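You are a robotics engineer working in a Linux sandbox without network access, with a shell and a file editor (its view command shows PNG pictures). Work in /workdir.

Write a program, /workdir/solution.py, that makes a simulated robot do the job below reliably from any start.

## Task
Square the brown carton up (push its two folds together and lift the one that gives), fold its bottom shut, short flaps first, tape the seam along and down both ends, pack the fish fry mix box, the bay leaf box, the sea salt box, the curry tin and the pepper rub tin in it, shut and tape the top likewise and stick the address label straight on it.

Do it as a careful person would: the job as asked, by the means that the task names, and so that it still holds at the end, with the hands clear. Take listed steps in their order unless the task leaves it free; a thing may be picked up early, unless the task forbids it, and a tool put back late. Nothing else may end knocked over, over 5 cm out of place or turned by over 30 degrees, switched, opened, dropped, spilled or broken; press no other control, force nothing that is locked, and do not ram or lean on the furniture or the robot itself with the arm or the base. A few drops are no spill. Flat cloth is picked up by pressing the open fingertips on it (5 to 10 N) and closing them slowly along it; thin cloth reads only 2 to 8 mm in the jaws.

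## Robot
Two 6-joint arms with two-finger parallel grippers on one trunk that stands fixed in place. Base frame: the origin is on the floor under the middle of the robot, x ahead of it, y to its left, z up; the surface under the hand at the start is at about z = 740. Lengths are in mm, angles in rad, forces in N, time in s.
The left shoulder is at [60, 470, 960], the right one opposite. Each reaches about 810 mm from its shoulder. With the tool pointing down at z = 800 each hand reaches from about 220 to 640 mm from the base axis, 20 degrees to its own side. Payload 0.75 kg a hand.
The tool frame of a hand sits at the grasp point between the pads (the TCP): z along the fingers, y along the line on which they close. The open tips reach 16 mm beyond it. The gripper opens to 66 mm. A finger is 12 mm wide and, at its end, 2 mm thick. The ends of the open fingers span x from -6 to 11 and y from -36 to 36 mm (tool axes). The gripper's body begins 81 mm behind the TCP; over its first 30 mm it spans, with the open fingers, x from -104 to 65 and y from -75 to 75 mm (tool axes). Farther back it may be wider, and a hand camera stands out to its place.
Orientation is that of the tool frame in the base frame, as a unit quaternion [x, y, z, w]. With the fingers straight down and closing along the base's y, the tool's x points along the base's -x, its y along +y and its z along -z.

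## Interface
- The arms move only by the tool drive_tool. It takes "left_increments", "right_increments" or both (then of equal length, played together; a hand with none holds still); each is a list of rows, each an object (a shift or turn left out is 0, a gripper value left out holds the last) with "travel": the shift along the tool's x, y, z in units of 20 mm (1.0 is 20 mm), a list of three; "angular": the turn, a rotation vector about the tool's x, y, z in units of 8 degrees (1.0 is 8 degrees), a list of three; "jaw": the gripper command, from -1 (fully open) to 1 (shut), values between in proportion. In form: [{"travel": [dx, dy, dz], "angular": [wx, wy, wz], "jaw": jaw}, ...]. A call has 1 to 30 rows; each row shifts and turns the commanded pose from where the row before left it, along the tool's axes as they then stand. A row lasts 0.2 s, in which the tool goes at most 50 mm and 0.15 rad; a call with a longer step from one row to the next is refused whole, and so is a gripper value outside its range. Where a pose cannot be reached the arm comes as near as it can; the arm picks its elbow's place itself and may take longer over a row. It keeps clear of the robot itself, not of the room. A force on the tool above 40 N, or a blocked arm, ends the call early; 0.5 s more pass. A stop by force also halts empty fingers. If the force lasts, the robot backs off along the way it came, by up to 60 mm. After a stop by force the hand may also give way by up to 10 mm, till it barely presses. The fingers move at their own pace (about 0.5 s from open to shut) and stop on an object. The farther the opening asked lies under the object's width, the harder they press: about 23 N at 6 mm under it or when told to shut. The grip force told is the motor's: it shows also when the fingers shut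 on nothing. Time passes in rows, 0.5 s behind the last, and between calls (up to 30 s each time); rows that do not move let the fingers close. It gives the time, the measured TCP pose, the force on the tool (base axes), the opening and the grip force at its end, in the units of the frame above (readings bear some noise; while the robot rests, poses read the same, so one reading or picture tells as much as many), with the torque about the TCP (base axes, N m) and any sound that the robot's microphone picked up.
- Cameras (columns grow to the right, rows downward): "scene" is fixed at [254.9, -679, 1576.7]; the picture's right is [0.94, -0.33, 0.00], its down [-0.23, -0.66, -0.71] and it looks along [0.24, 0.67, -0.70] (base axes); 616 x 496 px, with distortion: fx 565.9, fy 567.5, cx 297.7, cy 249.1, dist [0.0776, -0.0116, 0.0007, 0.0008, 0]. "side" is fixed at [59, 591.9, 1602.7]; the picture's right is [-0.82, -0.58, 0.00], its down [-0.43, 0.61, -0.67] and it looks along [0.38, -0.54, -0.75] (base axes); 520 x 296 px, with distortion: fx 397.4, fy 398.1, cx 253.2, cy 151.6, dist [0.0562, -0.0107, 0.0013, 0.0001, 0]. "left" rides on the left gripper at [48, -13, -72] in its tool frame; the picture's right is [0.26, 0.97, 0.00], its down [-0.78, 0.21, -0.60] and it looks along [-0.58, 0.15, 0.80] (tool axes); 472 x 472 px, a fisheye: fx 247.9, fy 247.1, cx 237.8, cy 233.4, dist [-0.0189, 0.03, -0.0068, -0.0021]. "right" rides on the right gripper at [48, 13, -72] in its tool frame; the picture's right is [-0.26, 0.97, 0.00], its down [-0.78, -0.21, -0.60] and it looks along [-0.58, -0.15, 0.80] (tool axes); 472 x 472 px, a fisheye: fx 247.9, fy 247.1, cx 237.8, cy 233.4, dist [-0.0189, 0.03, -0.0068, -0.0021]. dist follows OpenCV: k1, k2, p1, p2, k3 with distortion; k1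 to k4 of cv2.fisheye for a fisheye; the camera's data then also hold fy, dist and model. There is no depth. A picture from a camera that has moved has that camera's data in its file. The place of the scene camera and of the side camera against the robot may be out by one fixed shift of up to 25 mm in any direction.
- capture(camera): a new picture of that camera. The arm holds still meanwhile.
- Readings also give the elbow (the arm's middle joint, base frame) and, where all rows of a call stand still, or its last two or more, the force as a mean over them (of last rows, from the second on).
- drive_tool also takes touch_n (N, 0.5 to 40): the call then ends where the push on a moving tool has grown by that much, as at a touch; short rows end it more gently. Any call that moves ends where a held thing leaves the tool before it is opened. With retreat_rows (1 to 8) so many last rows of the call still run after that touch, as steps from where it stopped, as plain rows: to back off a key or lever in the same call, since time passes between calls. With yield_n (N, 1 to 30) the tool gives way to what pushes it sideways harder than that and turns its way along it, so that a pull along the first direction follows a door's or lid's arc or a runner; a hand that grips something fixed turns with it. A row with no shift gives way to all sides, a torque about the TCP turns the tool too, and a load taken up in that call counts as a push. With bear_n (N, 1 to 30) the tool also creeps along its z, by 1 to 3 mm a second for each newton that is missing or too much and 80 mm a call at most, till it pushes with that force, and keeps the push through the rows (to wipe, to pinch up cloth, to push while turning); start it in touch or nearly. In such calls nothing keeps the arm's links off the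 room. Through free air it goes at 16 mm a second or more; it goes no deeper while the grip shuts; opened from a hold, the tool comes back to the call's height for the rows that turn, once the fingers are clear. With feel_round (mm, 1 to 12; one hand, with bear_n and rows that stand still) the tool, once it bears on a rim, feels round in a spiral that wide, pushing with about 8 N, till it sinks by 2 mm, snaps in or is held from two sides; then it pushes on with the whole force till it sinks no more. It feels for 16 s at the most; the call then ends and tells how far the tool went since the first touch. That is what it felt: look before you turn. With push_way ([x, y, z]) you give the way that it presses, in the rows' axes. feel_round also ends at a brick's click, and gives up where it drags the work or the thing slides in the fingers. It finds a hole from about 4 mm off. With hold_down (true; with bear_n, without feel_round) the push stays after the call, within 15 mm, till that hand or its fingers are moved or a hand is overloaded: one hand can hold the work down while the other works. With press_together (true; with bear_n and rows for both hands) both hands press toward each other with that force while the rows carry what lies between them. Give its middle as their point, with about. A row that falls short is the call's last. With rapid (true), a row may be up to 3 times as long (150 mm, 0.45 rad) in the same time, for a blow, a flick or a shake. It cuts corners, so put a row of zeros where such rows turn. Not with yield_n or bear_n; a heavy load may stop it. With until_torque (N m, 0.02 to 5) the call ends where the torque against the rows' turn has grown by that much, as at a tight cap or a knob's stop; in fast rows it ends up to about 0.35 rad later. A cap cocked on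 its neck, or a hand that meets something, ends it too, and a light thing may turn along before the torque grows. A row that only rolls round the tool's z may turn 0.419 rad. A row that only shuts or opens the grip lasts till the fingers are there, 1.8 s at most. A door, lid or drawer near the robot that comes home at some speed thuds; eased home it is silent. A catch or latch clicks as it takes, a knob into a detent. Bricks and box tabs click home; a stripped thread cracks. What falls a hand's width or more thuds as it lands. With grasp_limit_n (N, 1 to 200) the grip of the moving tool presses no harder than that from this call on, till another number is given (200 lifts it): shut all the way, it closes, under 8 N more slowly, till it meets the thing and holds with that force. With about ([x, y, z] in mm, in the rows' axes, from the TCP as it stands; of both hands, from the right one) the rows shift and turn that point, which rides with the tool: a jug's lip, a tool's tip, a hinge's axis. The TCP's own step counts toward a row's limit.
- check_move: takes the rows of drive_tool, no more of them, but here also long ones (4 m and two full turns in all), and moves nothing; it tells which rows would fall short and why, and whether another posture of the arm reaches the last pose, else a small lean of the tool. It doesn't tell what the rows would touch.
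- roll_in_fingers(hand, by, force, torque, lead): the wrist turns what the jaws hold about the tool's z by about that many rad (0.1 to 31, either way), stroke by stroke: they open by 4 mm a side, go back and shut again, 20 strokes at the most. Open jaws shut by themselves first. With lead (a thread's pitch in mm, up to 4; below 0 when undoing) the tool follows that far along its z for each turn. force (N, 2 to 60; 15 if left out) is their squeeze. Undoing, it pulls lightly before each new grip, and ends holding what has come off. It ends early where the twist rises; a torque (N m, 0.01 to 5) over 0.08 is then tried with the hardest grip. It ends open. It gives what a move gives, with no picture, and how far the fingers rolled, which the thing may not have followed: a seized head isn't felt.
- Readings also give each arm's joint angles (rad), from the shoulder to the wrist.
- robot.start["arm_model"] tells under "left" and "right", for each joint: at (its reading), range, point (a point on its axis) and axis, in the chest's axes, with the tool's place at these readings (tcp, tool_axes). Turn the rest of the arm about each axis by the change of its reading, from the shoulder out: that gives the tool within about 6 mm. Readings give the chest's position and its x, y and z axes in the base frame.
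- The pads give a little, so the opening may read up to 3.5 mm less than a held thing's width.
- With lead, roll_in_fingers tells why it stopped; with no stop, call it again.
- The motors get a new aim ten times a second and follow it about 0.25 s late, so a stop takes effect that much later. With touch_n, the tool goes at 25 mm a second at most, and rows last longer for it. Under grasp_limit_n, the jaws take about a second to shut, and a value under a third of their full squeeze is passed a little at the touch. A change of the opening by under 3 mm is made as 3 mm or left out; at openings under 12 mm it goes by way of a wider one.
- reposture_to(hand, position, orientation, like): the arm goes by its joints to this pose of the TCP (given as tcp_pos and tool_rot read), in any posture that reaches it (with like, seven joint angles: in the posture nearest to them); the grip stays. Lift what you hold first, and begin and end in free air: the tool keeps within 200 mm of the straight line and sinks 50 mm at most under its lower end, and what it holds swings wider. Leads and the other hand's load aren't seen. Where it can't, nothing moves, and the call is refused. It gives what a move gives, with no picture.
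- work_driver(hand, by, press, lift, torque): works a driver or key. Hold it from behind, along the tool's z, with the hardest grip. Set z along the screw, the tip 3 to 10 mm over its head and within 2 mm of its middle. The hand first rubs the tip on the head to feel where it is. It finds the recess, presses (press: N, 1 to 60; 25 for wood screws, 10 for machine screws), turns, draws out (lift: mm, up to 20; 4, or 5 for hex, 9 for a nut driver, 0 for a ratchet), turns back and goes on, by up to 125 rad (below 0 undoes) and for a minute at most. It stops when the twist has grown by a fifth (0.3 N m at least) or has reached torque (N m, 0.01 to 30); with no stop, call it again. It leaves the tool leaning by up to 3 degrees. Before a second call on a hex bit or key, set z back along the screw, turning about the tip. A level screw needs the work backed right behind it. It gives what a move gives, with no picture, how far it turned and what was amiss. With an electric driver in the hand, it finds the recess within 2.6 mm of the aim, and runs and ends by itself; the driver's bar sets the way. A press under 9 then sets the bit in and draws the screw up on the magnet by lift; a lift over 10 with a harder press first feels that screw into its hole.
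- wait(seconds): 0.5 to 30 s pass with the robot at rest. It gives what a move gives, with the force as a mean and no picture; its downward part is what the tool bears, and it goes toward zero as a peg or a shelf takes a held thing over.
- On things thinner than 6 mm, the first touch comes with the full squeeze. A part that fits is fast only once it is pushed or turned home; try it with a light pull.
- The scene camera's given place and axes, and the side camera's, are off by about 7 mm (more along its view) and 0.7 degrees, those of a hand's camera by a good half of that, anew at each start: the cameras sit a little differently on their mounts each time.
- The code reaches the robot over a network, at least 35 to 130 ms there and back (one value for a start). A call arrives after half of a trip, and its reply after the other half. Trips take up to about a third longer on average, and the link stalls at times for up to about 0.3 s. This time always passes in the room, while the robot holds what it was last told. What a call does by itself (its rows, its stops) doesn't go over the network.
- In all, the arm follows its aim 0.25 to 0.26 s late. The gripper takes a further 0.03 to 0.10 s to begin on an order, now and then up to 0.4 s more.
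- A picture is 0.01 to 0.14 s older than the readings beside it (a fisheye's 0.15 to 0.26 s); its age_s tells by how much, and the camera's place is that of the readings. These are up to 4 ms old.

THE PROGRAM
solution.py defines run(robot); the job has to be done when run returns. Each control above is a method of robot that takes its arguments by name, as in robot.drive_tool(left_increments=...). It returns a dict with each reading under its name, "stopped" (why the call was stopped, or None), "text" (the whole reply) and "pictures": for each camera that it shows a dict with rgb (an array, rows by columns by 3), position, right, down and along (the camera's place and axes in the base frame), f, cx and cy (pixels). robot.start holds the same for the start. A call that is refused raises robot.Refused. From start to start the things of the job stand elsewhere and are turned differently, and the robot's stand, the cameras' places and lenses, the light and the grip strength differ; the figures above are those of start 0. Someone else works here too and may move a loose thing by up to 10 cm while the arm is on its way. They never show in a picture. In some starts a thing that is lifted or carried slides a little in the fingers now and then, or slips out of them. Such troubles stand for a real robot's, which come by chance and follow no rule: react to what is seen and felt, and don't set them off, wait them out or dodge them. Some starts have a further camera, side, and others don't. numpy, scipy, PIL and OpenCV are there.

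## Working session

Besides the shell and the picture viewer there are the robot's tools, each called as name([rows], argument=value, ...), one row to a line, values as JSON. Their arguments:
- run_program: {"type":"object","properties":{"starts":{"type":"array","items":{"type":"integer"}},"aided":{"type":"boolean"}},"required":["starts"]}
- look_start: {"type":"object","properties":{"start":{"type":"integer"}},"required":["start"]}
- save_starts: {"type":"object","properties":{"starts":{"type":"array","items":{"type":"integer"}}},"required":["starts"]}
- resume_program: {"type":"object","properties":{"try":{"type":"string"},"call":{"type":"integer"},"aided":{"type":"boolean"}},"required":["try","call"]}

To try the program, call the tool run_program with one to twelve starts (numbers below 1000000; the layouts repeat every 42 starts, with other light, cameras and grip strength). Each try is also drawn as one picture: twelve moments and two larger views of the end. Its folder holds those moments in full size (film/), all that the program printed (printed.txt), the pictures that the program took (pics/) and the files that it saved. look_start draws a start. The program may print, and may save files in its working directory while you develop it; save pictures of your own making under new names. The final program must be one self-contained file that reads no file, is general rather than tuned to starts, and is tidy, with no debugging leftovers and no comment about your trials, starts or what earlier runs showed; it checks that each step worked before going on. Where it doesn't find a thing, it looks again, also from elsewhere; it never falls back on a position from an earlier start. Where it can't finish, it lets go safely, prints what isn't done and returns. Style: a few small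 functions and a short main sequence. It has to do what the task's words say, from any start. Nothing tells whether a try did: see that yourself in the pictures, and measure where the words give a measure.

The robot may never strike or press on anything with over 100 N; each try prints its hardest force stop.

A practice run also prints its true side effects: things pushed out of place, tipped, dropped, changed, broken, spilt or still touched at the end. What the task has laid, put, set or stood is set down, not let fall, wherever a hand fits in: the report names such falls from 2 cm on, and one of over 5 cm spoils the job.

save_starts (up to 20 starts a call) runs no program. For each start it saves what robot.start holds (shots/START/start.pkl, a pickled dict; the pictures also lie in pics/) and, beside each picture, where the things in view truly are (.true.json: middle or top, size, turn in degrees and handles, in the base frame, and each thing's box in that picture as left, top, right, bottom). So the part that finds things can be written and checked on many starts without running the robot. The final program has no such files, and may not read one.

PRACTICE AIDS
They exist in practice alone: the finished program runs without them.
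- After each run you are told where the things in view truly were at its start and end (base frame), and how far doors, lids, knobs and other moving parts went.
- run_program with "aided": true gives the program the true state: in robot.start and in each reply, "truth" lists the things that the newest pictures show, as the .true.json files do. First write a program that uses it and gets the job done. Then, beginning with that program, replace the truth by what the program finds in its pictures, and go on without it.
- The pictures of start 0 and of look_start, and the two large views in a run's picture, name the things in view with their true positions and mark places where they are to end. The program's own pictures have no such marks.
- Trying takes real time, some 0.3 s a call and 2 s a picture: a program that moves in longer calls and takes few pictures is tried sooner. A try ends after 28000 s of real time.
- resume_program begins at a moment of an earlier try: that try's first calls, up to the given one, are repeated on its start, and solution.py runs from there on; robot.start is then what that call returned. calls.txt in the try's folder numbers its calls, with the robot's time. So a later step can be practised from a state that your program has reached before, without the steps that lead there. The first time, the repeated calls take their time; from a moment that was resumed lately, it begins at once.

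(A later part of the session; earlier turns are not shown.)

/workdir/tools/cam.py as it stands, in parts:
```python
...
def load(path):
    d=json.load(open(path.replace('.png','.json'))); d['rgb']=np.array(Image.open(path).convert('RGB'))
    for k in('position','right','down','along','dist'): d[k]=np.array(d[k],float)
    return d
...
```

```bash
cd /workdir && ls -R src exp tools | head -60 && ls runs | tail -20 && cat src/00_geometry.py src/10_arm.py
```

```text
exp:
fing.py
sq1.py
sq2.py
sq3.py
sq4.py
touch.py
x0.py

src:
00_geometry.py
10_arm.py
20_vision.py
30_calibrate.py
dev.py

tools:
build.py
cam.py
idan.py
idfit.py
idmodel.py
kin.py
last.sh
lib.py
mont.py
pics.sh
tab.py
004_start0
005_start27
005_start32
006_start27
007_start27
008_start27
009_start27
010_start27
011_start27
012_start27
"""Set up, pack, tape and label a carton with two arms."""
import cv2
import numpy as np
from scipy.ndimage import map_coordinates
from scipy.optimize import least_squares
from scipy.spatial.transform import Rotation

X, Y, Z = np.eye(3)
DEG = np.pi / 180
TABLE = 740.0


class Failed(Exception):
    """A step did not work and cannot be put right."""


# ---------------------------------------------------------------- geometry

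def unit(v):
    return np.asarray(v, float) / np.linalg.norm(v)


def rot(vector):
    return cv2.Rodrigues(np.array(vector, float))[0]


def rotvec(R):
    return Rotation.from_matrix(R[:3, :3]).as_rotvec()


def pose(p=(0, 0, 0), R=np.eye(3)):
    T = np.eye(4)
    T[:3, :3], T[:3, 3] = R, p
    return T


def shift(x=0.0, y=0.0, z=0.0):
    return pose((x, y, z))


def turn(axis, angle, about=(0, 0, 0)):
    R = rot(np.asarray(axis, float) * angle)
    return pose(about - R @ about, R)


def inv(T):
    return pose(-T[:3, :3].T @ T[:3, 3], T[:3, :3].T)


def apply(T, points):
    return np.asarray(points, float) @ T[:3, :3].T + T[:3, 3]


def placed(x, y, yaw, z=TABLE):
    return pose((x, y, z), rot(Z * yaw))


def yaw_of(T):
    return np.arctan2(T[1, 0], T[0, 0])


def wrap(angle, period=2 * np.pi):
    return (angle + period / 2) % period - period / 2


def tool(p, along, closing, point=(0, 0, 0)):
    """Tool pose with the fingers `along`, closing along `closing` and the tool's `point` at p."""
    z = unit(along)
    y = unit(closing - z * (z @ closing))
    R = np.column_stack([np.cross(y, z), y, z])
    return pose(p - R @ point, R)


def between(A, B, t):
    R = A[:3, :3] @ rot(rotvec(inv(A) @ B) * t)
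    return pose(A[:3, 3] + t * (B - A)[:3, 3], R)


def gap(A, B):
    """Distance and angle between two poses."""
    return np.linalg.norm((A - B)[:3, 3]), np.linalg.norm(rotvec(inv(A) @ B))


def skew(v):
    return np.array([[0, -v[2], v[1]], [v[2], 0, -v[0]], [-v[1], v[0], 0]])


# ---------------------------------------------------------------- arms

LOW = np.array([-3.054, -1.815, 0.035, -3.054, -1.833, -3.054])
HIGH = np.array([3.054, 1.222, 3.107, 3.054, 2.199, 3.054])
UPPER_ARM, ELBOW_SET, FOREARM, HAND = np.hypot(60, 300), np.arctan2(60, 300), 300.0, 199.7
REST = np.array([0.6, 0.4, 1.6, 0.0, 1.2, 0.0])
# Spread of the calibration terms: joint zeros, joint scales, droop, base shift and tilt, camera shift and tilt.
SPREAD = np.r_[np.array([0.6, 0.6, 0.6, 2, 2, 2]) * DEG, [0.5 * DEG] * 6, [0.2 * DEG] * 4,
               [3.0] * 3, [0.3 * DEG] * 3, 2.5, 2.5, 6.0, [0.4 * DEG] * 3]


class Arm:
    """One arm: kinematics, its calibration and the pose that it was last told."""

    def __init__(self, name, side, reply):
        self.name, self.side = name, side
        self.shoulder = np.array([60.0, 470.0 * side, 960.0])
        self.terms = np.zeros(len(SPREAD))
        self.update(reply)
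        self.aim = self.read

    def update(self, reply):
        def value(key):
            return np.array(reply[f"{self.name}_{key}"], float)
        self.read = pose(value("tcp_pos"), Rotation.from_quat(value("tool_rot")).as_matrix())
        self.q = np.delete(value("joint angles"), 2)
        self.force, self.opening = value("contact_force"), float(value("opening"))

    def chain(self, q):
        """Tool pose, and a point and the axis of each joint."""
        R, points, axes = np.eye(3), [self.shoulder], []
        links = ((0, 0, 0), (60, 0, 300), (0, 0, FOREARM), (0, 0, 0), (0, 0, 0), (0, 0, HAND))
        roll = -self.side * Z
        for angle, axis, link in zip(q, (roll, Y, Y, roll, Y, roll), links):
            axes.append(R @ axis)
            R = R @ rot(axis * angle)
            points.append(points[-1] + R @ link)
        return pose(points[-1], R), np.array(points[:-1]), np.array(axes)

    def solve(self, T, flipped=False):
        """Joint angles for a tool pose, or None beyond the arm's reach."""
        w = T[:3, 3] - HAND * T[:3, 2] - self.shoulder
        c = (w @ w - UPPER_ARM ** 2 - FOREARM ** 2) / (2 * UPPER_ARM * FOREARM)
        if abs(c) > 1:
            return None
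        yaw, bend, s = np.arctan2(w[1], w[0]), np.arccos(c), -1 if flipped else 1
        lean = np.arctan2(np.hypot(w[0], w[1]), w[2]) - np.arctan2(FOREARM * np.sin(bend), UPPER_ARM + FOREARM * c)
        M = (rot(Z * yaw) @ rot(Y * (lean + bend))).T @ T[:3, :3]
        return np.array([-self.side * yaw, lean - ELBOW_SET, bend + ELBOW_SET,
                         -self.side * np.arctan2(s * M[1, 2], s * M[0, 2]), s * np.arccos(np.clip(M[2, 2], -1, 1)),
                         -self.side * np.arctan2(s * M[2, 1], -s * M[2, 0])])

    def slack(self, T):
        """How far (rad) a pose stays from joint limits, full stretch and a straight wrist."""
        q = self.solve(T)
        if q is None:
            return -1.0
        return min((q - LOW).min(), (HIGH - q).min(), q[2] - 0.4, q[4] - 0.2)

    def basis(self, q):
        """Effect of each calibration term on the tool (shift at the TCP, turn), without the camera's terms."""
        T, points, axes = self.chain(q)
        J = np.vstack([np.cross(axes, T[:3, 3] - points).T, axes.T])
        masses = ((0.8, 0.3 * points[1] + 0.7 * points[2], 2), (0.75, (points[2] + points[3]) / 2, 4),
                  (0.85, apply(T, (-8, 0, -115)), 6))
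        load = np.array([sum(np.cross(p - points[j], -0.00981 * m * Z) @ axes[j] for m, p, n in masses if j < n)
                         for j in range(6)])
        base = np.block([[np.eye(3), -skew(T[:3, 3] - self.shoulder)], [np.zeros((3, 3)), np.eye(3)]])
        return np.hstack([J, J * (q - REST), (J * load)[:, 1:5], base])

    def corrected(self, read, q):
        """True tool pose for a pose that the motors read."""
        error = self.basis(q) @ self.terms[:-6]
        return pose(read[:3, 3] + error[:3], rot(error[3:]) @ read[:3, :3])

    def as_read(self, T):
        """Pose that the motors read when the tool truly is at T."""
        read = T
        for _ in range(2):
            q = self.solve(read)
            if q is None:
                raise Failed(f"the {self.name} arm cannot reach {np.round(T[:3, 3])}")
            error = self.basis(q) @ self.terms[:-6]
            read = pose(T[:3, 3] - error[:3], rot(-error[3:]) @ T[:3, :3])
        return read

    @property
    def pose(self):
        return self.corrected(self.read, self.q)

    @property
    def goal(self):
        """True pose that belongs to the commanded one."""
        return self.corrected(self.aim, self.q)


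def jaw_for(opening):
    return float(np.clip(1 - opening / 33.0, -1, 1))


class Rig:
    """The robot: moves in true poses of the base frame, and takes pictures."""

    def __init__(self, robot):
        self.robot, self.reply = robot, robot.start
        self.left, self.right = Arm("left", 1, robot.start), Arm("right", -1, robot.start)
        self.arms = (self.left, self.right)
        self.fixed = {name: np.eye(4) for name in ("scene", "side") if name in robot.start["pictures"]}

    def note(self, reply):
        self.reply = reply
        for arm in self.arms:
            arm.update(reply)
        return reply["stopped"]

    def play(self, aims, openings=None, **options):
        """Send one commanded pose per row for each arm in `aims`. Returns why it stopped, if it did."""
        for first in range(0, len(next(iter(aims.values()))), 30):
            rows = {}
            for arm, path in aims.items():
                rows[arm.name + "_increments"] = part = []
                for T in path[first:first + 30]:
                    step, arm.aim = inv(arm.aim) @ T, T
                    part.append({"travel": list(step[:3, 3] / 20), "angular": list(rotvec(step) / (8 * DEG))})
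                if openings and arm in openings:
                    part[0]["jaw"] = jaw_for(openings[arm])
            stopped = self.note(self.robot.drive_tool(**rows, **options))
            if stopped:
                for arm in aims:
                    arm.aim = arm.read
                return stopped
        return None

    def move(self, ways, speed=150, openings=None, **options):
        """Go straight through the waypoints of each arm (equally many), at `speed` mm/s at most."""
        ways = {arm: [arm.aim] + [arm.as_read(T) for T in (way if isinstance(way, list) else [way])]
                for arm, way in ways.items()}
        aims = {arm: [] for arm in ways}
        for k in range(1, len(next(iter(ways.values())))):
            gaps = np.max([gap(way[k - 1], way[k]) for way in ways.values()], axis=0)
            count = int(np.ceil(max(gaps[0] / (0.2 * speed), gaps[1] / min(0.14, speed / 900), 1e-3)))
            for arm, way in ways.items():
                aims[arm] += [between(way[k - 1], way[k], (i + 1) / count) for i in range(count)]
        return self.play(aims, openings, **options)

    def swing(self, goals, openings=None):
        """Go to a pose of each arm evenly by its joints."""
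        ends = {arm: (arm.solve(arm.aim), arm.solve(arm.as_read(T))) for arm, T in goals.items()}
        count = 2
        while True:
            aims = {arm: [arm.chain(a + (b - a) * t)[0] for t in np.linspace(0, 1, count + 1)]
                    for arm, (a, b) in ends.items()}
            worst = np.max([gap(A, B) for path in aims.values() for A, B in zip(path, path[1:])], axis=0)
            need = max(worst[0] / 42, worst[1] / 0.14)
            if need <= 1:
                return self.play({arm: path[1:] for arm, path in aims.items()}, openings)
            count = int(count * need) + 1

    def settle(self, goals, within=1.2):
        """Take out what friction and droop leave between the tools and their goals."""
        for _ in range(4):
            aims = {}
            for arm, T in goals.items():
                off, angle = gap(arm.pose, T)
                if off > within or angle > 0.8 * DEG:
                    step = inv(arm.pose) @ T
                    aims[arm] = [arm.aim @ between(np.eye(4), step, min(0.9, 30 / off, 0.12 / angle))]
            if not aims or self.play(aims):
                return

    def grip(self, openings, **options):
        return self.play({arm: [arm.aim] * 3 for arm in openings}, openings, **options)

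    def look(self, camera):
        """A new picture of a fixed camera (by name) or of an arm's camera."""
        name = camera if isinstance(camera, str) else camera.name
        view = View(self.robot.capture(camera=name)["pictures"][name])
        return view.moved(self.fixed[name] @ view.T) if name in self.fixed else view.on(camera)
```

```bash
cd /workdir && cat src/20_vision.py src/30_calibrate.py src/dev.py tools/build.py tools/last.sh tools/pics.sh tools/lib.py
```

```text
# ---------------------------------------------------------------- pictures

class View:
    """A picture with its camera."""

    def __init__(self, picture):
        self.rgb = np.asarray(picture["rgb"])
        axes = np.column_stack([picture[key] for key in ("right", "down", "along")])
        self.T = pose(picture["position"], Rotation.from_matrix(axes).as_matrix())
        self.focal = np.array([picture["f"], picture.get("fy", picture["f"])], float)
        self.centre = np.array([picture["cx"], picture["cy"]], float)
        self.dist = np.array(picture.get("dist", np.zeros(5)), float)
        self.fisheye = picture.get("model") == "fisheye"

    def moved(self, T):
        view = object.__new__(View)
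        view.__dict__.update(self.__dict__, T=T)
        return view

    def on(self, arm):
        """The same picture with its camera where the arm's calibration puts it."""
        self.given, self.read, self.q, self.opening = self.T, arm.read, arm.q, arm.opening
        return self.recalibrated(arm)

    def recalibrated(self, arm):
        self.tool = arm.corrected(self.read, self.q)
        return self.moved(self.tool @ inv(self.read) @ self.given @ pose(arm.terms[-6:-3], rot(arm.terms[-3:])))

    def project(self, points):
        x, y, z = np.moveaxis((np.asarray(points, float) - self.T[:3, 3]) @ self.T[:3, :3], -1, 0)
        k = self.dist
        if self.fisheye:
            r = np.hypot(x, y) + 1e-9
            t = np.arctan2(r, z)
            scale = np.minimum(t, 1.5) * np.polyval([*k[3::-1], 1], np.minimum(t, 1.2) ** 2) / r
            u, v = x * scale, y * scale
        else:
            x, y = np.clip(x / np.maximum(z, 1), -2, 2), np.clip(y / np.maximum(z, 1), -2, 2)
            r2 = np.minimum(x * x + y * y, 1.5)
            scale = np.polyval([k[4], k[1], k[0], 1], r2)
            u = x * scale + 2 * k[2] * x * y + k[3] * (r2 + 2 * x * x)
            v = y * scale + 2 * k[3] * x * y + k[2] * (r2 + 2 * y * y)
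        return np.stack([u, v], -1) * self.focal + self.centre

    def inside(self, pixels, margin=3):
        ok = ((pixels >= margin) & (pixels < np.array(self.rgb.shape[1::-1]) - margin)).all(-1)
        return ok & (np.linalg.norm(pixels - self.centre, axis=-1) < 252) if self.fisheye else ok

    def rays(self, pixels):
        K = np.array([[self.focal[0], 0, self.centre[0]], [0, self.focal[1], self.centre[1]], [0, 0, 1]])
        undistort = cv2.fisheye.undistortPoints if self.fisheye else cv2.undistortPoints
        flat = undistort(np.array(pixels, float).reshape(-1, 1, 2), K, self.dist).reshape(-1, 2)
        return np.c_[flat, np.ones(len(flat))] @ self.T[:3, :3].T

    def on_level(self, pixels, z):
        rays = self.rays(pixels)
        return self.T[:3, 3] + rays * ((z - self.T[2, 3]) / rays[:, 2:])

    def sample(self, image, pixels):
        """Values of an image of this view's size at pixels given in an array of two or three dimensions."""
        grid = np.asarray(pixels, np.float32).reshape(len(pixels), -1, 2)
        values = cv2.remap(image, grid[..., 0], grid[..., 1], cv2.INTER_LINEAR)
        return values.reshape(pixels.shape[:-1] + image.shape[2:])


# ---------------------------------------------------------------- the flat carton and self-calibration

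def flat_edges():
    """Points on the flat carton's top face: place, inward direction, and kind (0 rim, 1 slot, 2 crease)."""
    lines = []
    for s in (1, -1):
        lines += [((-110, s * 131.5, 6.9), (42, s * 131.5, 12.7), -s * Y, 0),
                  ((58, s * 135.5, 13.5), (282, s * 135.5, 13), -s * Y, 0),
                  ((287, s * 55, 12.5), (287, s * 130, 12.5), -X, 0),
                  ((-117, s * 55, 6.5), (-117, s * 125, 6.5), X, 0),
                  ((50, s * 55, 13), (50, s * 125, 13), X, 1),
                  ((-110, s * 46.5, 6.9), (42, s * 46.5, 12.7), Y, 2),
                  ((58, s * 50.5, 13.5), (282, s * 50.5, 13), Y, 2)]
    points = np.vstack([np.linspace(a, b, 14) for a, b, _, _ in lines])
    return points, np.repeat([line[2] for line in lines], 14, 0), np.repeat([line[3] for line in lines], 14)


def profiles(view, image, points, inward, along, reach):
    """An image sampled across edges: the profiles, their offsets, and the pixels with their normals."""
    pixels = view.project(points)
    tangent = view.project(points + along) - pixels
    tangent /= np.linalg.norm(tangent, axis=1, keepdims=True) + 1e-9
    normal = tangent[:, ::-1] * [-1, 1]
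    normal *= np.where((normal * (view.project(points + inward) - pixels)).sum(1) < 0, -1, 1)[:, None]
    offsets = np.arange(-reach - 2, reach + 2.01, 0.25)
    across = pixels[:, None] + offsets[:, None] * normal[:, None]
    values = np.mean([view.sample(image, across + d * tangent[:, None]) for d in range(-2, 3)], axis=0)
    return values, offsets[8:-8], pixels, normal


def gripper_mask(view):
    """Where a picture is dull and grey, as the robot is."""
    rgb = cv2.GaussianBlur(view.rgb, (0, 0), 1).astype(np.float32)
    dull = (rgb[..., 0] - rgb[..., 2] < 12) & (rgb[..., 1] < 150)
    return cv2.dilate(cv2.morphologyEx(dull.astype(np.uint8), cv2.MORPH_OPEN, np.ones((7, 7))), np.ones((9, 9)))


def sight_flat(view, flat, reach):
    """Camera pose relative to the flat carton, with the information matrix of (shift, turn), or None."""
    grey = cv2.GaussianBlur(view.rgb[..., :2].mean(-1).astype(np.float32), (0, 0), 0.7)
    hidden, (points, inward, kind) = gripper_mask(view), flat_edges()
    start, x = inv(flat) @ view.T, np.zeros(6)

    def camera(x):
        return view.moved(pose(start[:3, 3] + x[:3], rot(x[3:]) @ start[:3, :3]))

    card = np.median(view.sample(grey, camera(x).project(points + 25 * inward)))
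    for reach in [r for r in (26, 22, 18, 12, 8, 4, 2.5, 2.5) if r <= reach]:
        values, offsets, pixels, normal = profiles(camera(x), grey, points, inward, np.cross(inward, Z), reach)
        step = (values[:, 12:-4] - values[:, 4:-12]) * ((values[:, 16:] > 0.75 * card) | (reach <= 4))
        line = (values[:, :-16] + values[:, 16:]) / 2 - values[:, 8:-8]
        score = np.where((kind == 0)[:, None], step, line)
        found = pixels + offsets[score.argmax(1), None] * normal
        ok = (score.max(1) > np.where(kind == 2, 3, 18)) & view.inside(found) & ((kind == 0) | (reach <= 4))
        ok &= view.sample(hidden, found) == 0
        if ok.sum() < 20:
            return None
        fit = least_squares(
            lambda x: np.r_[((camera(x).project(points[ok]) - found[ok]) * normal[ok]).sum(1), x[:3] / 30, x[3:] / 0.1],
            x, loss="cauchy", f_scale=max(0.4, reach / 6), x_scale=[1, 1, 1, 0.003, 0.003, 0.003])
        x = fit.x
    if (abs(fit.fun) < 0.7).sum() < max(70, 0.7 * ok.sum()):
        return None
    return camera(x).T, fit.jac.T @ fit.jac


def solve_calibration(rig, sights, flat):
    """Fit both arms' terms and the flat carton's place to the sights. Returns the place and each sight's misfit."""
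    n = len(SPREAD)
    floor = np.diag([0.7] * 3 + [0.1 * DEG] * 3) ** 2
    for _ in range(4):
        H = np.diag(np.r_[SPREAD, SPREAD, 100, 100, 1] ** -2.0)
        g = -H @ np.r_[rig.left.terms, rig.right.terms, 0, 0, 0]
        misfits = []
        for arm, view, relative, information in sights:
            believed, seen = view.recalibrated(arm).T, flat @ relative
            error = np.r_[(seen - believed)[:3, 3], rotvec(seen @ inv(believed))]
            lever = np.block([[np.eye(3), -skew((believed - view.tool)[:3, 3])], [np.zeros((3, 3)), np.eye(3)]])
            A = np.zeros((6, 2 * n + 3))
            first = rig.arms.index(arm) * n
            A[:, first:first + n] = np.hstack([lever @ arm.basis(view.q), np.kron(np.eye(2), believed[:3, :3])])
            A[:2, -3:-1], A[:, -1] = -np.eye(2), -np.r_[np.cross(Z, (seen - flat)[:3, 3]), Z]
            B = np.kron(np.eye(2), flat[:3, :3])
            W = np.linalg.inv(B @ np.linalg.inv(information) @ B.T * 0.5 + floor)
            misfits.append(np.sqrt(error @ W @ error / 6))
            H, g = H + A.T @ W @ A, g + A.T @ W @ error
        step = np.linalg.solve(H, g)
        rig.left.terms, rig.right.terms = rig.left.terms + step[:n], rig.right.terms + step[n:2 * n]
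        flat = placed(*(flat[:2, 3] + step[-3:-1]), yaw_of(flat) + step[-1])
    return flat, np.array(misfits)


def gaze(eye, target, roll):
    """Tool pose that aims the hand's camera from about `eye` at `target`; at roll 0 the camera is uppermost."""
    along = unit(np.subtract(target, eye))
    return tool(eye, along, np.cross(along, Z)) @ turn(Z, roll) @ turn(Y, 0.5) @ shift(-48, 0, 72)


def calibration_poses(arm, target):
    """Varied poses, high over the table, from which the hand's camera sees the whole flat carton."""
    poses = []
    for x, y, z, roll in ((380, 200, 1130, 0), (330, 330, 1030, -50), (470, 260, 1050, -80), (430, 150, 1150, -130),
                          (300, 220, 1060, 40), (400, 310, 1000, 80), (470, 210, 1100, 120), (340, 150, 1130, 150),
                          (420, 250, 1020, 20), (300, 290, 1120, -20)):
        eye = np.array([x, arm.side * y + 0.5 * target[1], z])
        poses.append(gaze(eye, target, arm.side * roll * DEG))
    return poses


def calibrate(rig, flat):
    """Find the arms' and cameras' errors from views of the flat carton. Returns the carton's place."""
    sights = []
    middle = apply(flat, (85, 0, 0))
    for k, poses in enumerate(zip(*[calibration_poses(arm, middle) for arm in rig.arms])):
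        goals = {arm: T for arm, T in zip(rig.arms, poses) if arm.slack(T) > 0.1}
        if goals:
            rig.swing(goals)
            rig.note(rig.robot.wait(seconds=0.5))
        for arm in goals:
            view = rig.look(arm)
            sight = sight_flat(view, flat, 26 if k < 3 else 12)
            if sight:
                sights.append((arm, view, *sight))
                flat, misfits = solve_calibration(rig, sights, flat)
    print("misfits", np.round(misfits, 1))
    for name in rig.fixed:
        view = rig.look(name)
        sight = sight_flat(view, flat, 22)
        if sight:
            rig.fixed[name] = flat @ sight[0] @ inv(view.T)
    return flat


# ---- DEV HARNESS
import pickle, base64, time, traceback
np.set_printoptions(precision=1, suppress=True, linewidth=200)
class Tap:
    def __init__(s, robot, n0=0):
        s.r=robot; s.n=n0; s.start=robot.start; s.Refused=robot.Refused; s.truth={}; s.t=robot.start.get('time_s'); s.keep(robot.start); s.log=[]
    def keep(s, rep):
        s.now={t['name']:t for t in rep.get('truth',[])}
        s.truth.update(s.now); s.t=rep.get('time_s',s.t)
    def __getattr__(s, name):
        def f(**kw):
            rep=getattr(s.r,name)(**kw); s.n+=1; s.keep(rep)
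            s.log.append((s.n,name,{k:v for k,v in rep.items() if k not in('pictures','text')}))
            if rep.get('stopped'): print('  [%d] STOPPED'%s.n, rep['stopped'][:75])
            extra=[l for l in rep.get('text','').split('\n') if l and not l.startswith(('time_s','left_','right_','chest','taken','left joints','right joints','stopped','stops so far'))]
            if extra: print('  [%d]'%s.n, ' | '.join(extra)[:260])
            return rep
        return f
def save(rig, job, tag=''):
    st=dict(arms={a.name:{k:v for k,v in a.__dict__.items()} for a in rig.arms}, rig={k:v for k,v in rig.__dict__.items() if k not in('robot','reply','left','right','arms')}, job=dict(job.__dict__), truth=rig.robot.truth)
    pickle.dump(st,open('state_%d.pkl'%rig.robot.n,'wb')); print('== CHECKPOINT',tag,'call',rig.robot.n,'t',rig.robot.t)
class Bag: pass
def boot(robot):
    if STATE is None: return Rig(Tap(robot)), (Job() if 'Job' in globals() else Bag())
    st=pickle.loads(base64.b64decode(STATE)); tap=Tap(robot,CALL0); tap.truth={**st['truth'],**tap.truth}
    rig=object.__new__(Rig); rig.robot=tap; rig.reply=robot.start
    for n in('left','right'):
        a=object.__new__(Arm); a.__dict__.update(st['arms'][n]); setattr(rig,n,a)
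    rig.arms=(rig.left,rig.right); rig.__dict__.update(st['rig']); job=Job() if 'Job' in globals() else Bag(); job.__dict__.update(st['job'])
    return rig, job
def true_place(rig,name):
    t=rig.robot.truth[name]; return placed(*t['centre'][:2],t['yaw']*DEG)
def tell(rig,tag=''):
    T=rig.robot.now; c=T.get('brown carton',{})
    ab=lambda n:''.join(w[0] for w in n.split()[2:]).upper()
    print('[%d] %s'%(rig.robot.n,tag),'C',c.get('centre'),c.get('yaw'),c.get('tilt'),' '.join('%s=%d'%(ab(n),t['now']) for n,t in sorted(T.items()) if 'now' in t and n.startswith('brown') and abs(t['now'])>=1),
          '| L',rig.left.pose[:3,3].round().astype(int),rig.left.force.round().astype(int),round(rig.left.opening),'R',rig.right.pose[:3,3].round().astype(int),rig.right.force.round().astype(int),round(rig.right.opening))
def snap(rig,*cams):
    return [rig.look(c) for c in (cams or ('scene',))]
def run(robot):
    import contextlib
    with open('out.txt','w') as f, contextlib.redirect_stdout(f):
        rig,job=boot(robot)
        try: experiment(rig,job)
        except Exception: print(traceback.format_exc()[-900:])
        save(rig,job,'end')
    pickle.dump(rig.robot.log,open('log.pkl','wb'))
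#!/usr/bin/env python3
# build.py [exp/file.py [run_dir call]]  -> solution.py  (no args: final program)
import sys,glob,base64
src=''.join(open(f).read() for f in sorted(glob.glob('/workdir/src/[0-9]*.py')))
if len(sys.argv)>1:
    st='None';c=0
    if len(sys.argv)>2:
        c=int(sys.argv[3]); st=repr(base64.b64encode(open(f'/workdir/runs/{sys.argv[2]}/state_{c}.pkl','rb').read()).decode())
    src+=open('/workdir/src/dev.py').read()+f'\nSTATE={st}\nCALL0={c}\n'+open(sys.argv[1]).read()
compile(src,'s','exec'); open('/workdir/solution.py','w').write(src)
#!/bin/bash
# print printed.txt of the newest run(s)
n=$(ls /workdir/runs | tail -1 | cut -d_ -f1); for d in /workdir/runs/${n}_*; do echo "## $d"; cut -c1-${1:-260} $d/out.txt $d/printed.txt 2>/dev/null| sed "s/np.float64//g; s/\.0,/,/g; s/\.0\]/]/g; s/  */ /g"; done
#!/bin/bash
# pics.sh cols scale [pattern] [lastN]: montage of the newest run's pictures
d=${RUN:-$(ls -d /workdir/runs/* | tail -1)}
python3 /workdir/tools/mont.py /workdir/v/a.png $1 $2 $(ls $d/pics/*${3}*.png | grep -v '/000_' | tail -${4:-12})
import glob,json,pickle,sys
from PIL import Image
sys.path.insert(0,'/workdir/tools')
from mont import mont
for _f in sorted(glob.glob('/workdir/src/[0-9]*.py')): exec(compile(open(_f).read(),_f,'exec'))
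np.set_printoptions(precision=2,suppress=True,linewidth=200)
class Fake:
    def __init__(s,n=0): s.start=pickle.load(open(f'/workdir/shots/{n}/start.pkl','rb'))
def loadpic(path):
    d=json.load(open(path.replace('.png','.json'))); d['rgb']=np.array(Image.open(path).convert('RGB')); return d
def asview(d):
    v=object.__new__(View); v.__dict__.update(d); return v
def rect(v,o,ex,ey,w,h,res=1.0,gain=1.0,step=None):
    U,V=np.meshgrid((np.arange(int(w/res))-w/res/2)*res,(np.arange(int(h/res))-h/res/2)*res)
    m=v.project(np.array(o,float)+U[...,None]*np.array(ex,float)+V[...,None]*np.array(ey,float)).astype(np.float32)
    im=cv2.remap(v.rgb,m[...,0],m[...,1],cv2.INTER_CUBIC); im=(255*(im/255.)**(1/gain)).astype(np.uint8)
    if step:
        H,W=im.shape[:2]; o=im.copy()
        for k in range(-60,61):
            x=int(W/2+k*step/res);y=int(H/2+k*step/res); c=(0,255,255) if k%5==0 else (255,255,255)
            cv2.line(o,(x,0),(x,H),c,1);cv2.line(o,(0,y),(W,y),c,1)
        im=cv2.addWeighted(im,.7,o,.3,0)
    return im
def newest(): 
    return sorted(glob.glob('/workdir/runs/*'))[-1]
```

```bash
cd /workdir && cat exp/sq2.py exp/sq4.py; cat runs/011_start27/out.txt | cut -c1-220; ls runs/011_start27 runs/011_start27/film; python3 -c "
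import json;d=json.load(open('shots/27/scene.true.json')) if False else None" ; ls shots/27 shots/27/pics
```

```text
def experiment(rig,job):
    L,R=rig.arms
    F=job.flat
    def hand(s,a,z,lean):
        return F@tool(np.array([a,0,z]),(s*np.sin(lean*DEG),0,-np.cos(lean*DEG)),s*Y,(-3,0,16))
    print(hand(1,-132,150,10)[:3,0],L.solve(hand(1,-132,0,10)),R.solve(hand(-1,302,0,20)))
    rig.swing({L:hand(1,-132,150,12),R:hand(-1,302,150,20)})
    g={L:hand(1,-128,12,12),R:hand(-1,302,12,20)}
    rig.move(g); rig.settle(g); tell(rig,'above')
    rig.move({L:hand(1,-128,-3,12)}); rig.settle({R:hand(-1,302,7.5,20)}); tell(rig,'down'); snap(rig,L,R); save(rig,job,'down')
    def step(l,r):
        rig.play({a:[pose(F[:3,:3]@np.array(d,float))@a.aim]*3 for a,d in((L,l),(R,r))})
        tell(rig,np.array([apply(inv(F)@a.pose,(-3,0,16))[[0,2]] for a in rig.arms]).ravel())
    step((0,0,0),(-16,0,0))
    for k in range(4): step((0,0,0),(-4,0,0))
    snap(rig,L,R)
    for k in range(6): step((0,0,0),(-2,0,6))
    snap(rig,L,R,'scene')
    for k in range(6): step((0,0,0),(-5,0,10))
    snap(rig,L,R,'scene')
def experiment(rig,job):
    L,R=rig.arms
    def step(l,r):
        s=rig.play({a:[pose(F[:3,:3]@np.array(d,float))@a.aim]*2 for a,d in((L,l),(R,r))})
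        T=rig.robot.now; th=T.get('brown carton left wall',{}).get('now',T.get('brown carton right wall',{}).get('now'))
        print('  ',np.array([apply(inv(F)@a.pose,pt)[[0,2]] for a in rig.arms]).ravel(),L.force.round(),R.force.round(),th,T['brown carton']['tilt'])
        return th
    first=True
    for mode,ll,lr,zl,zr in(('blade',24,24,-1,3),('blade',35,40,1,9),('two',22,35,-1,10.5)):
        F=true_place(rig,'brown carton'); F=shift(-2,1)@F
        pt=(4,0,16) if mode=='blade' else (-3,0,16)
        def hand(s,a,z,lean):
            return F@tool(np.array([a,0,z]),(s*np.sin(lean*DEG),0,-np.cos(lean*DEG)),-X*(1) if mode=='blade' else s*Y,pt)
        if not first: rig.move({a:shift(z=120)@a.goal for a in rig.arms})
        first=False; op=0 if mode=='blade' else 66
        print(mode,L.solve(hand(1,-132,0,ll)),R.solve(hand(-1,302,0,lr)))
        rig.swing({L:hand(1,-132,150,ll),R:hand(-1,302,150,lr)},openings={L:op,R:op})
        g={L:hand(1,-128,16,ll),R:hand(-1,299,18,lr)}
        rig.move(g); rig.settle(g)
        rig.move({L:hand(1,-128,zl+(0 if mode=='blade' else 3),ll)}); rig.settle({R:hand(-1,299,zr,lr)}); tell(rig,'down')
        step((8,0,0),(-12,0,0)); step((6,0,0),(-8,0,0)); step((4,0,0),(-4,0,12))
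        for k in range(8):
            th=step((4,0,0),(-4,0,3))
            if th>6 or max(np.linalg.norm(a.force) for a in rig.arms)>34: break
        snap(rig,L,R)
        if th>6: return
        rig.move({L:hand(1,-135,6,ll),R:hand(-1,305,14,lr)},speed=40)
[53] [-128.1    3.   287.6    3.7] C [396.0, -42.0, 742.0] -91.0 0 BW=178 LW=2 RW=2 | L [395  90 758] [-11  12  13] 66 R [ 390 -340  758] [-6 -2  3] 66
[54] [-125.4    3.4  285.3    3.7] C [397.0, -41.0, 742.0] -91.0 0 BW=178 LW=2 RW=2 | L [400  88 758] [-5  9 10] 66 R [ 392 -337  758] [-8 -6  2] 66
[55] [-124.2    3.7  285.9   16.5] C [397.0, -42.0, 746.0] -91.0 2 BW=178 LW=2 RW=2 | L [404  86 759] [-6 12 11] 66 R [ 390 -338  771] [ 2 -7 -6] 66
[56] [-123.9    3.6  286.7   18.3] C [399.0, -43.0, 747.0] -91.0 2 BW=178 LW=2 RW=2 | L [406  86 759] [-5 12 12] 66 R [ 390 -339  772] [ -1 -11  -6] 66
[57] [-125.1    3.3  285.2   21. ] C [400.0, -42.0, 748.0] -91.0 3 BW=178 LW=2 RW=2 | L [407  87 758] [-5 16 12] 66 R [ 391 -337  775] [ -2 -12  -5] 66
[58] [-126.2    3.5  284.1   23.4] C [402.0, -41.0, 748.0] -92.0 3 BW=178 LW=2 RW=2 | L [410  88 759] [-6 17 13] 66 R [ 392 -336  778] [ -2 -14  -5] 66
[59] [-127.4    3.4  282.8   25.4] C [404.0, -40.0, 749.0] -92.0 3 BW=178 LW=2 RW=2 | L [412  89 759] [-7 19 16] 66 R [ 393 -335  780] [ -2 -16  -6] 66
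[60] [-128.7    3.3  281.5   27.9] C [406.0, -38.0, 750.0] -92.0 4 BW=178 LW=2 RW=2 | L [415  91 758] [-6 20 16] 66 R [ 394 -333  782] [  0 -18  -7] 66
[61] [-130.     3.4  280.    30.5] C [408.0, -37.0, 750.0] -92.0 4 BW=178 LW=2 RW=2 | L [417  92 759] [-6 22 16] 66 R [ 395 -332  785] [ -3 -20  -5] 66
[62] [-131.1    3.1  279.1   32.7] C [409.0, -36.0, 751.0] -92.0 4 BW=178 LW=2 RW=2 | L [419  93 758] [-8 25 19] 66 R [ 396 -331  787] [ -1 -22  -6] 66
[63] [-132.     3.4  278.2   35.8] C [411.0, -35.0, 752.0] -92.0 5 BW=178 LW=2 RW=2 | L [420  94 759] [-8 25 19] 66 R [ 397 -330  790] [ -2 -24  -5] 66
[64] [-133.3    3.1  276.6   38. ] C [413.0, -34.0, 753.0] -93.0 5 BW=178 LW=2 RW=2 | L [423  95 758] [-8 28 19] 66 R [ 398 -328  792] [ -2 -26  -5] 66
[65] [-133.4    3.   276.4   40.5] C [414.0, -34.0, 753.0] -93.0 5 BW=178 LW=2 RW=2 | L [424  95 758] [-9 30 21] 66 R [ 400 -328  795] [ -2 -30  -4] 66
== CHECKPOINT end call 68 t 83.2
runs/011_start27:
calls.txt
film
film.png
log.pkl
out.txt
pics
printed.txt
solution.py
state_68.pkl

runs/011_start27/film:
00_51s.png
01_58s.png
02_58s.png
03_64s.png
04_70s.png
05_70s.png
06_76s.png
07_76s.png
08_82s.png
09_84s.png
10_84s.png
11_84s.png
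shots/27:
pics
start.pkl

shots/27/pics:
000_left.json
000_left.png
000_left.true.json
000_right.json
000_right.png
000_right.true.json
000_scene.json
000_scene.png
000_scene.true.json
000_side.json
000_side.png
000_side.true.json
```

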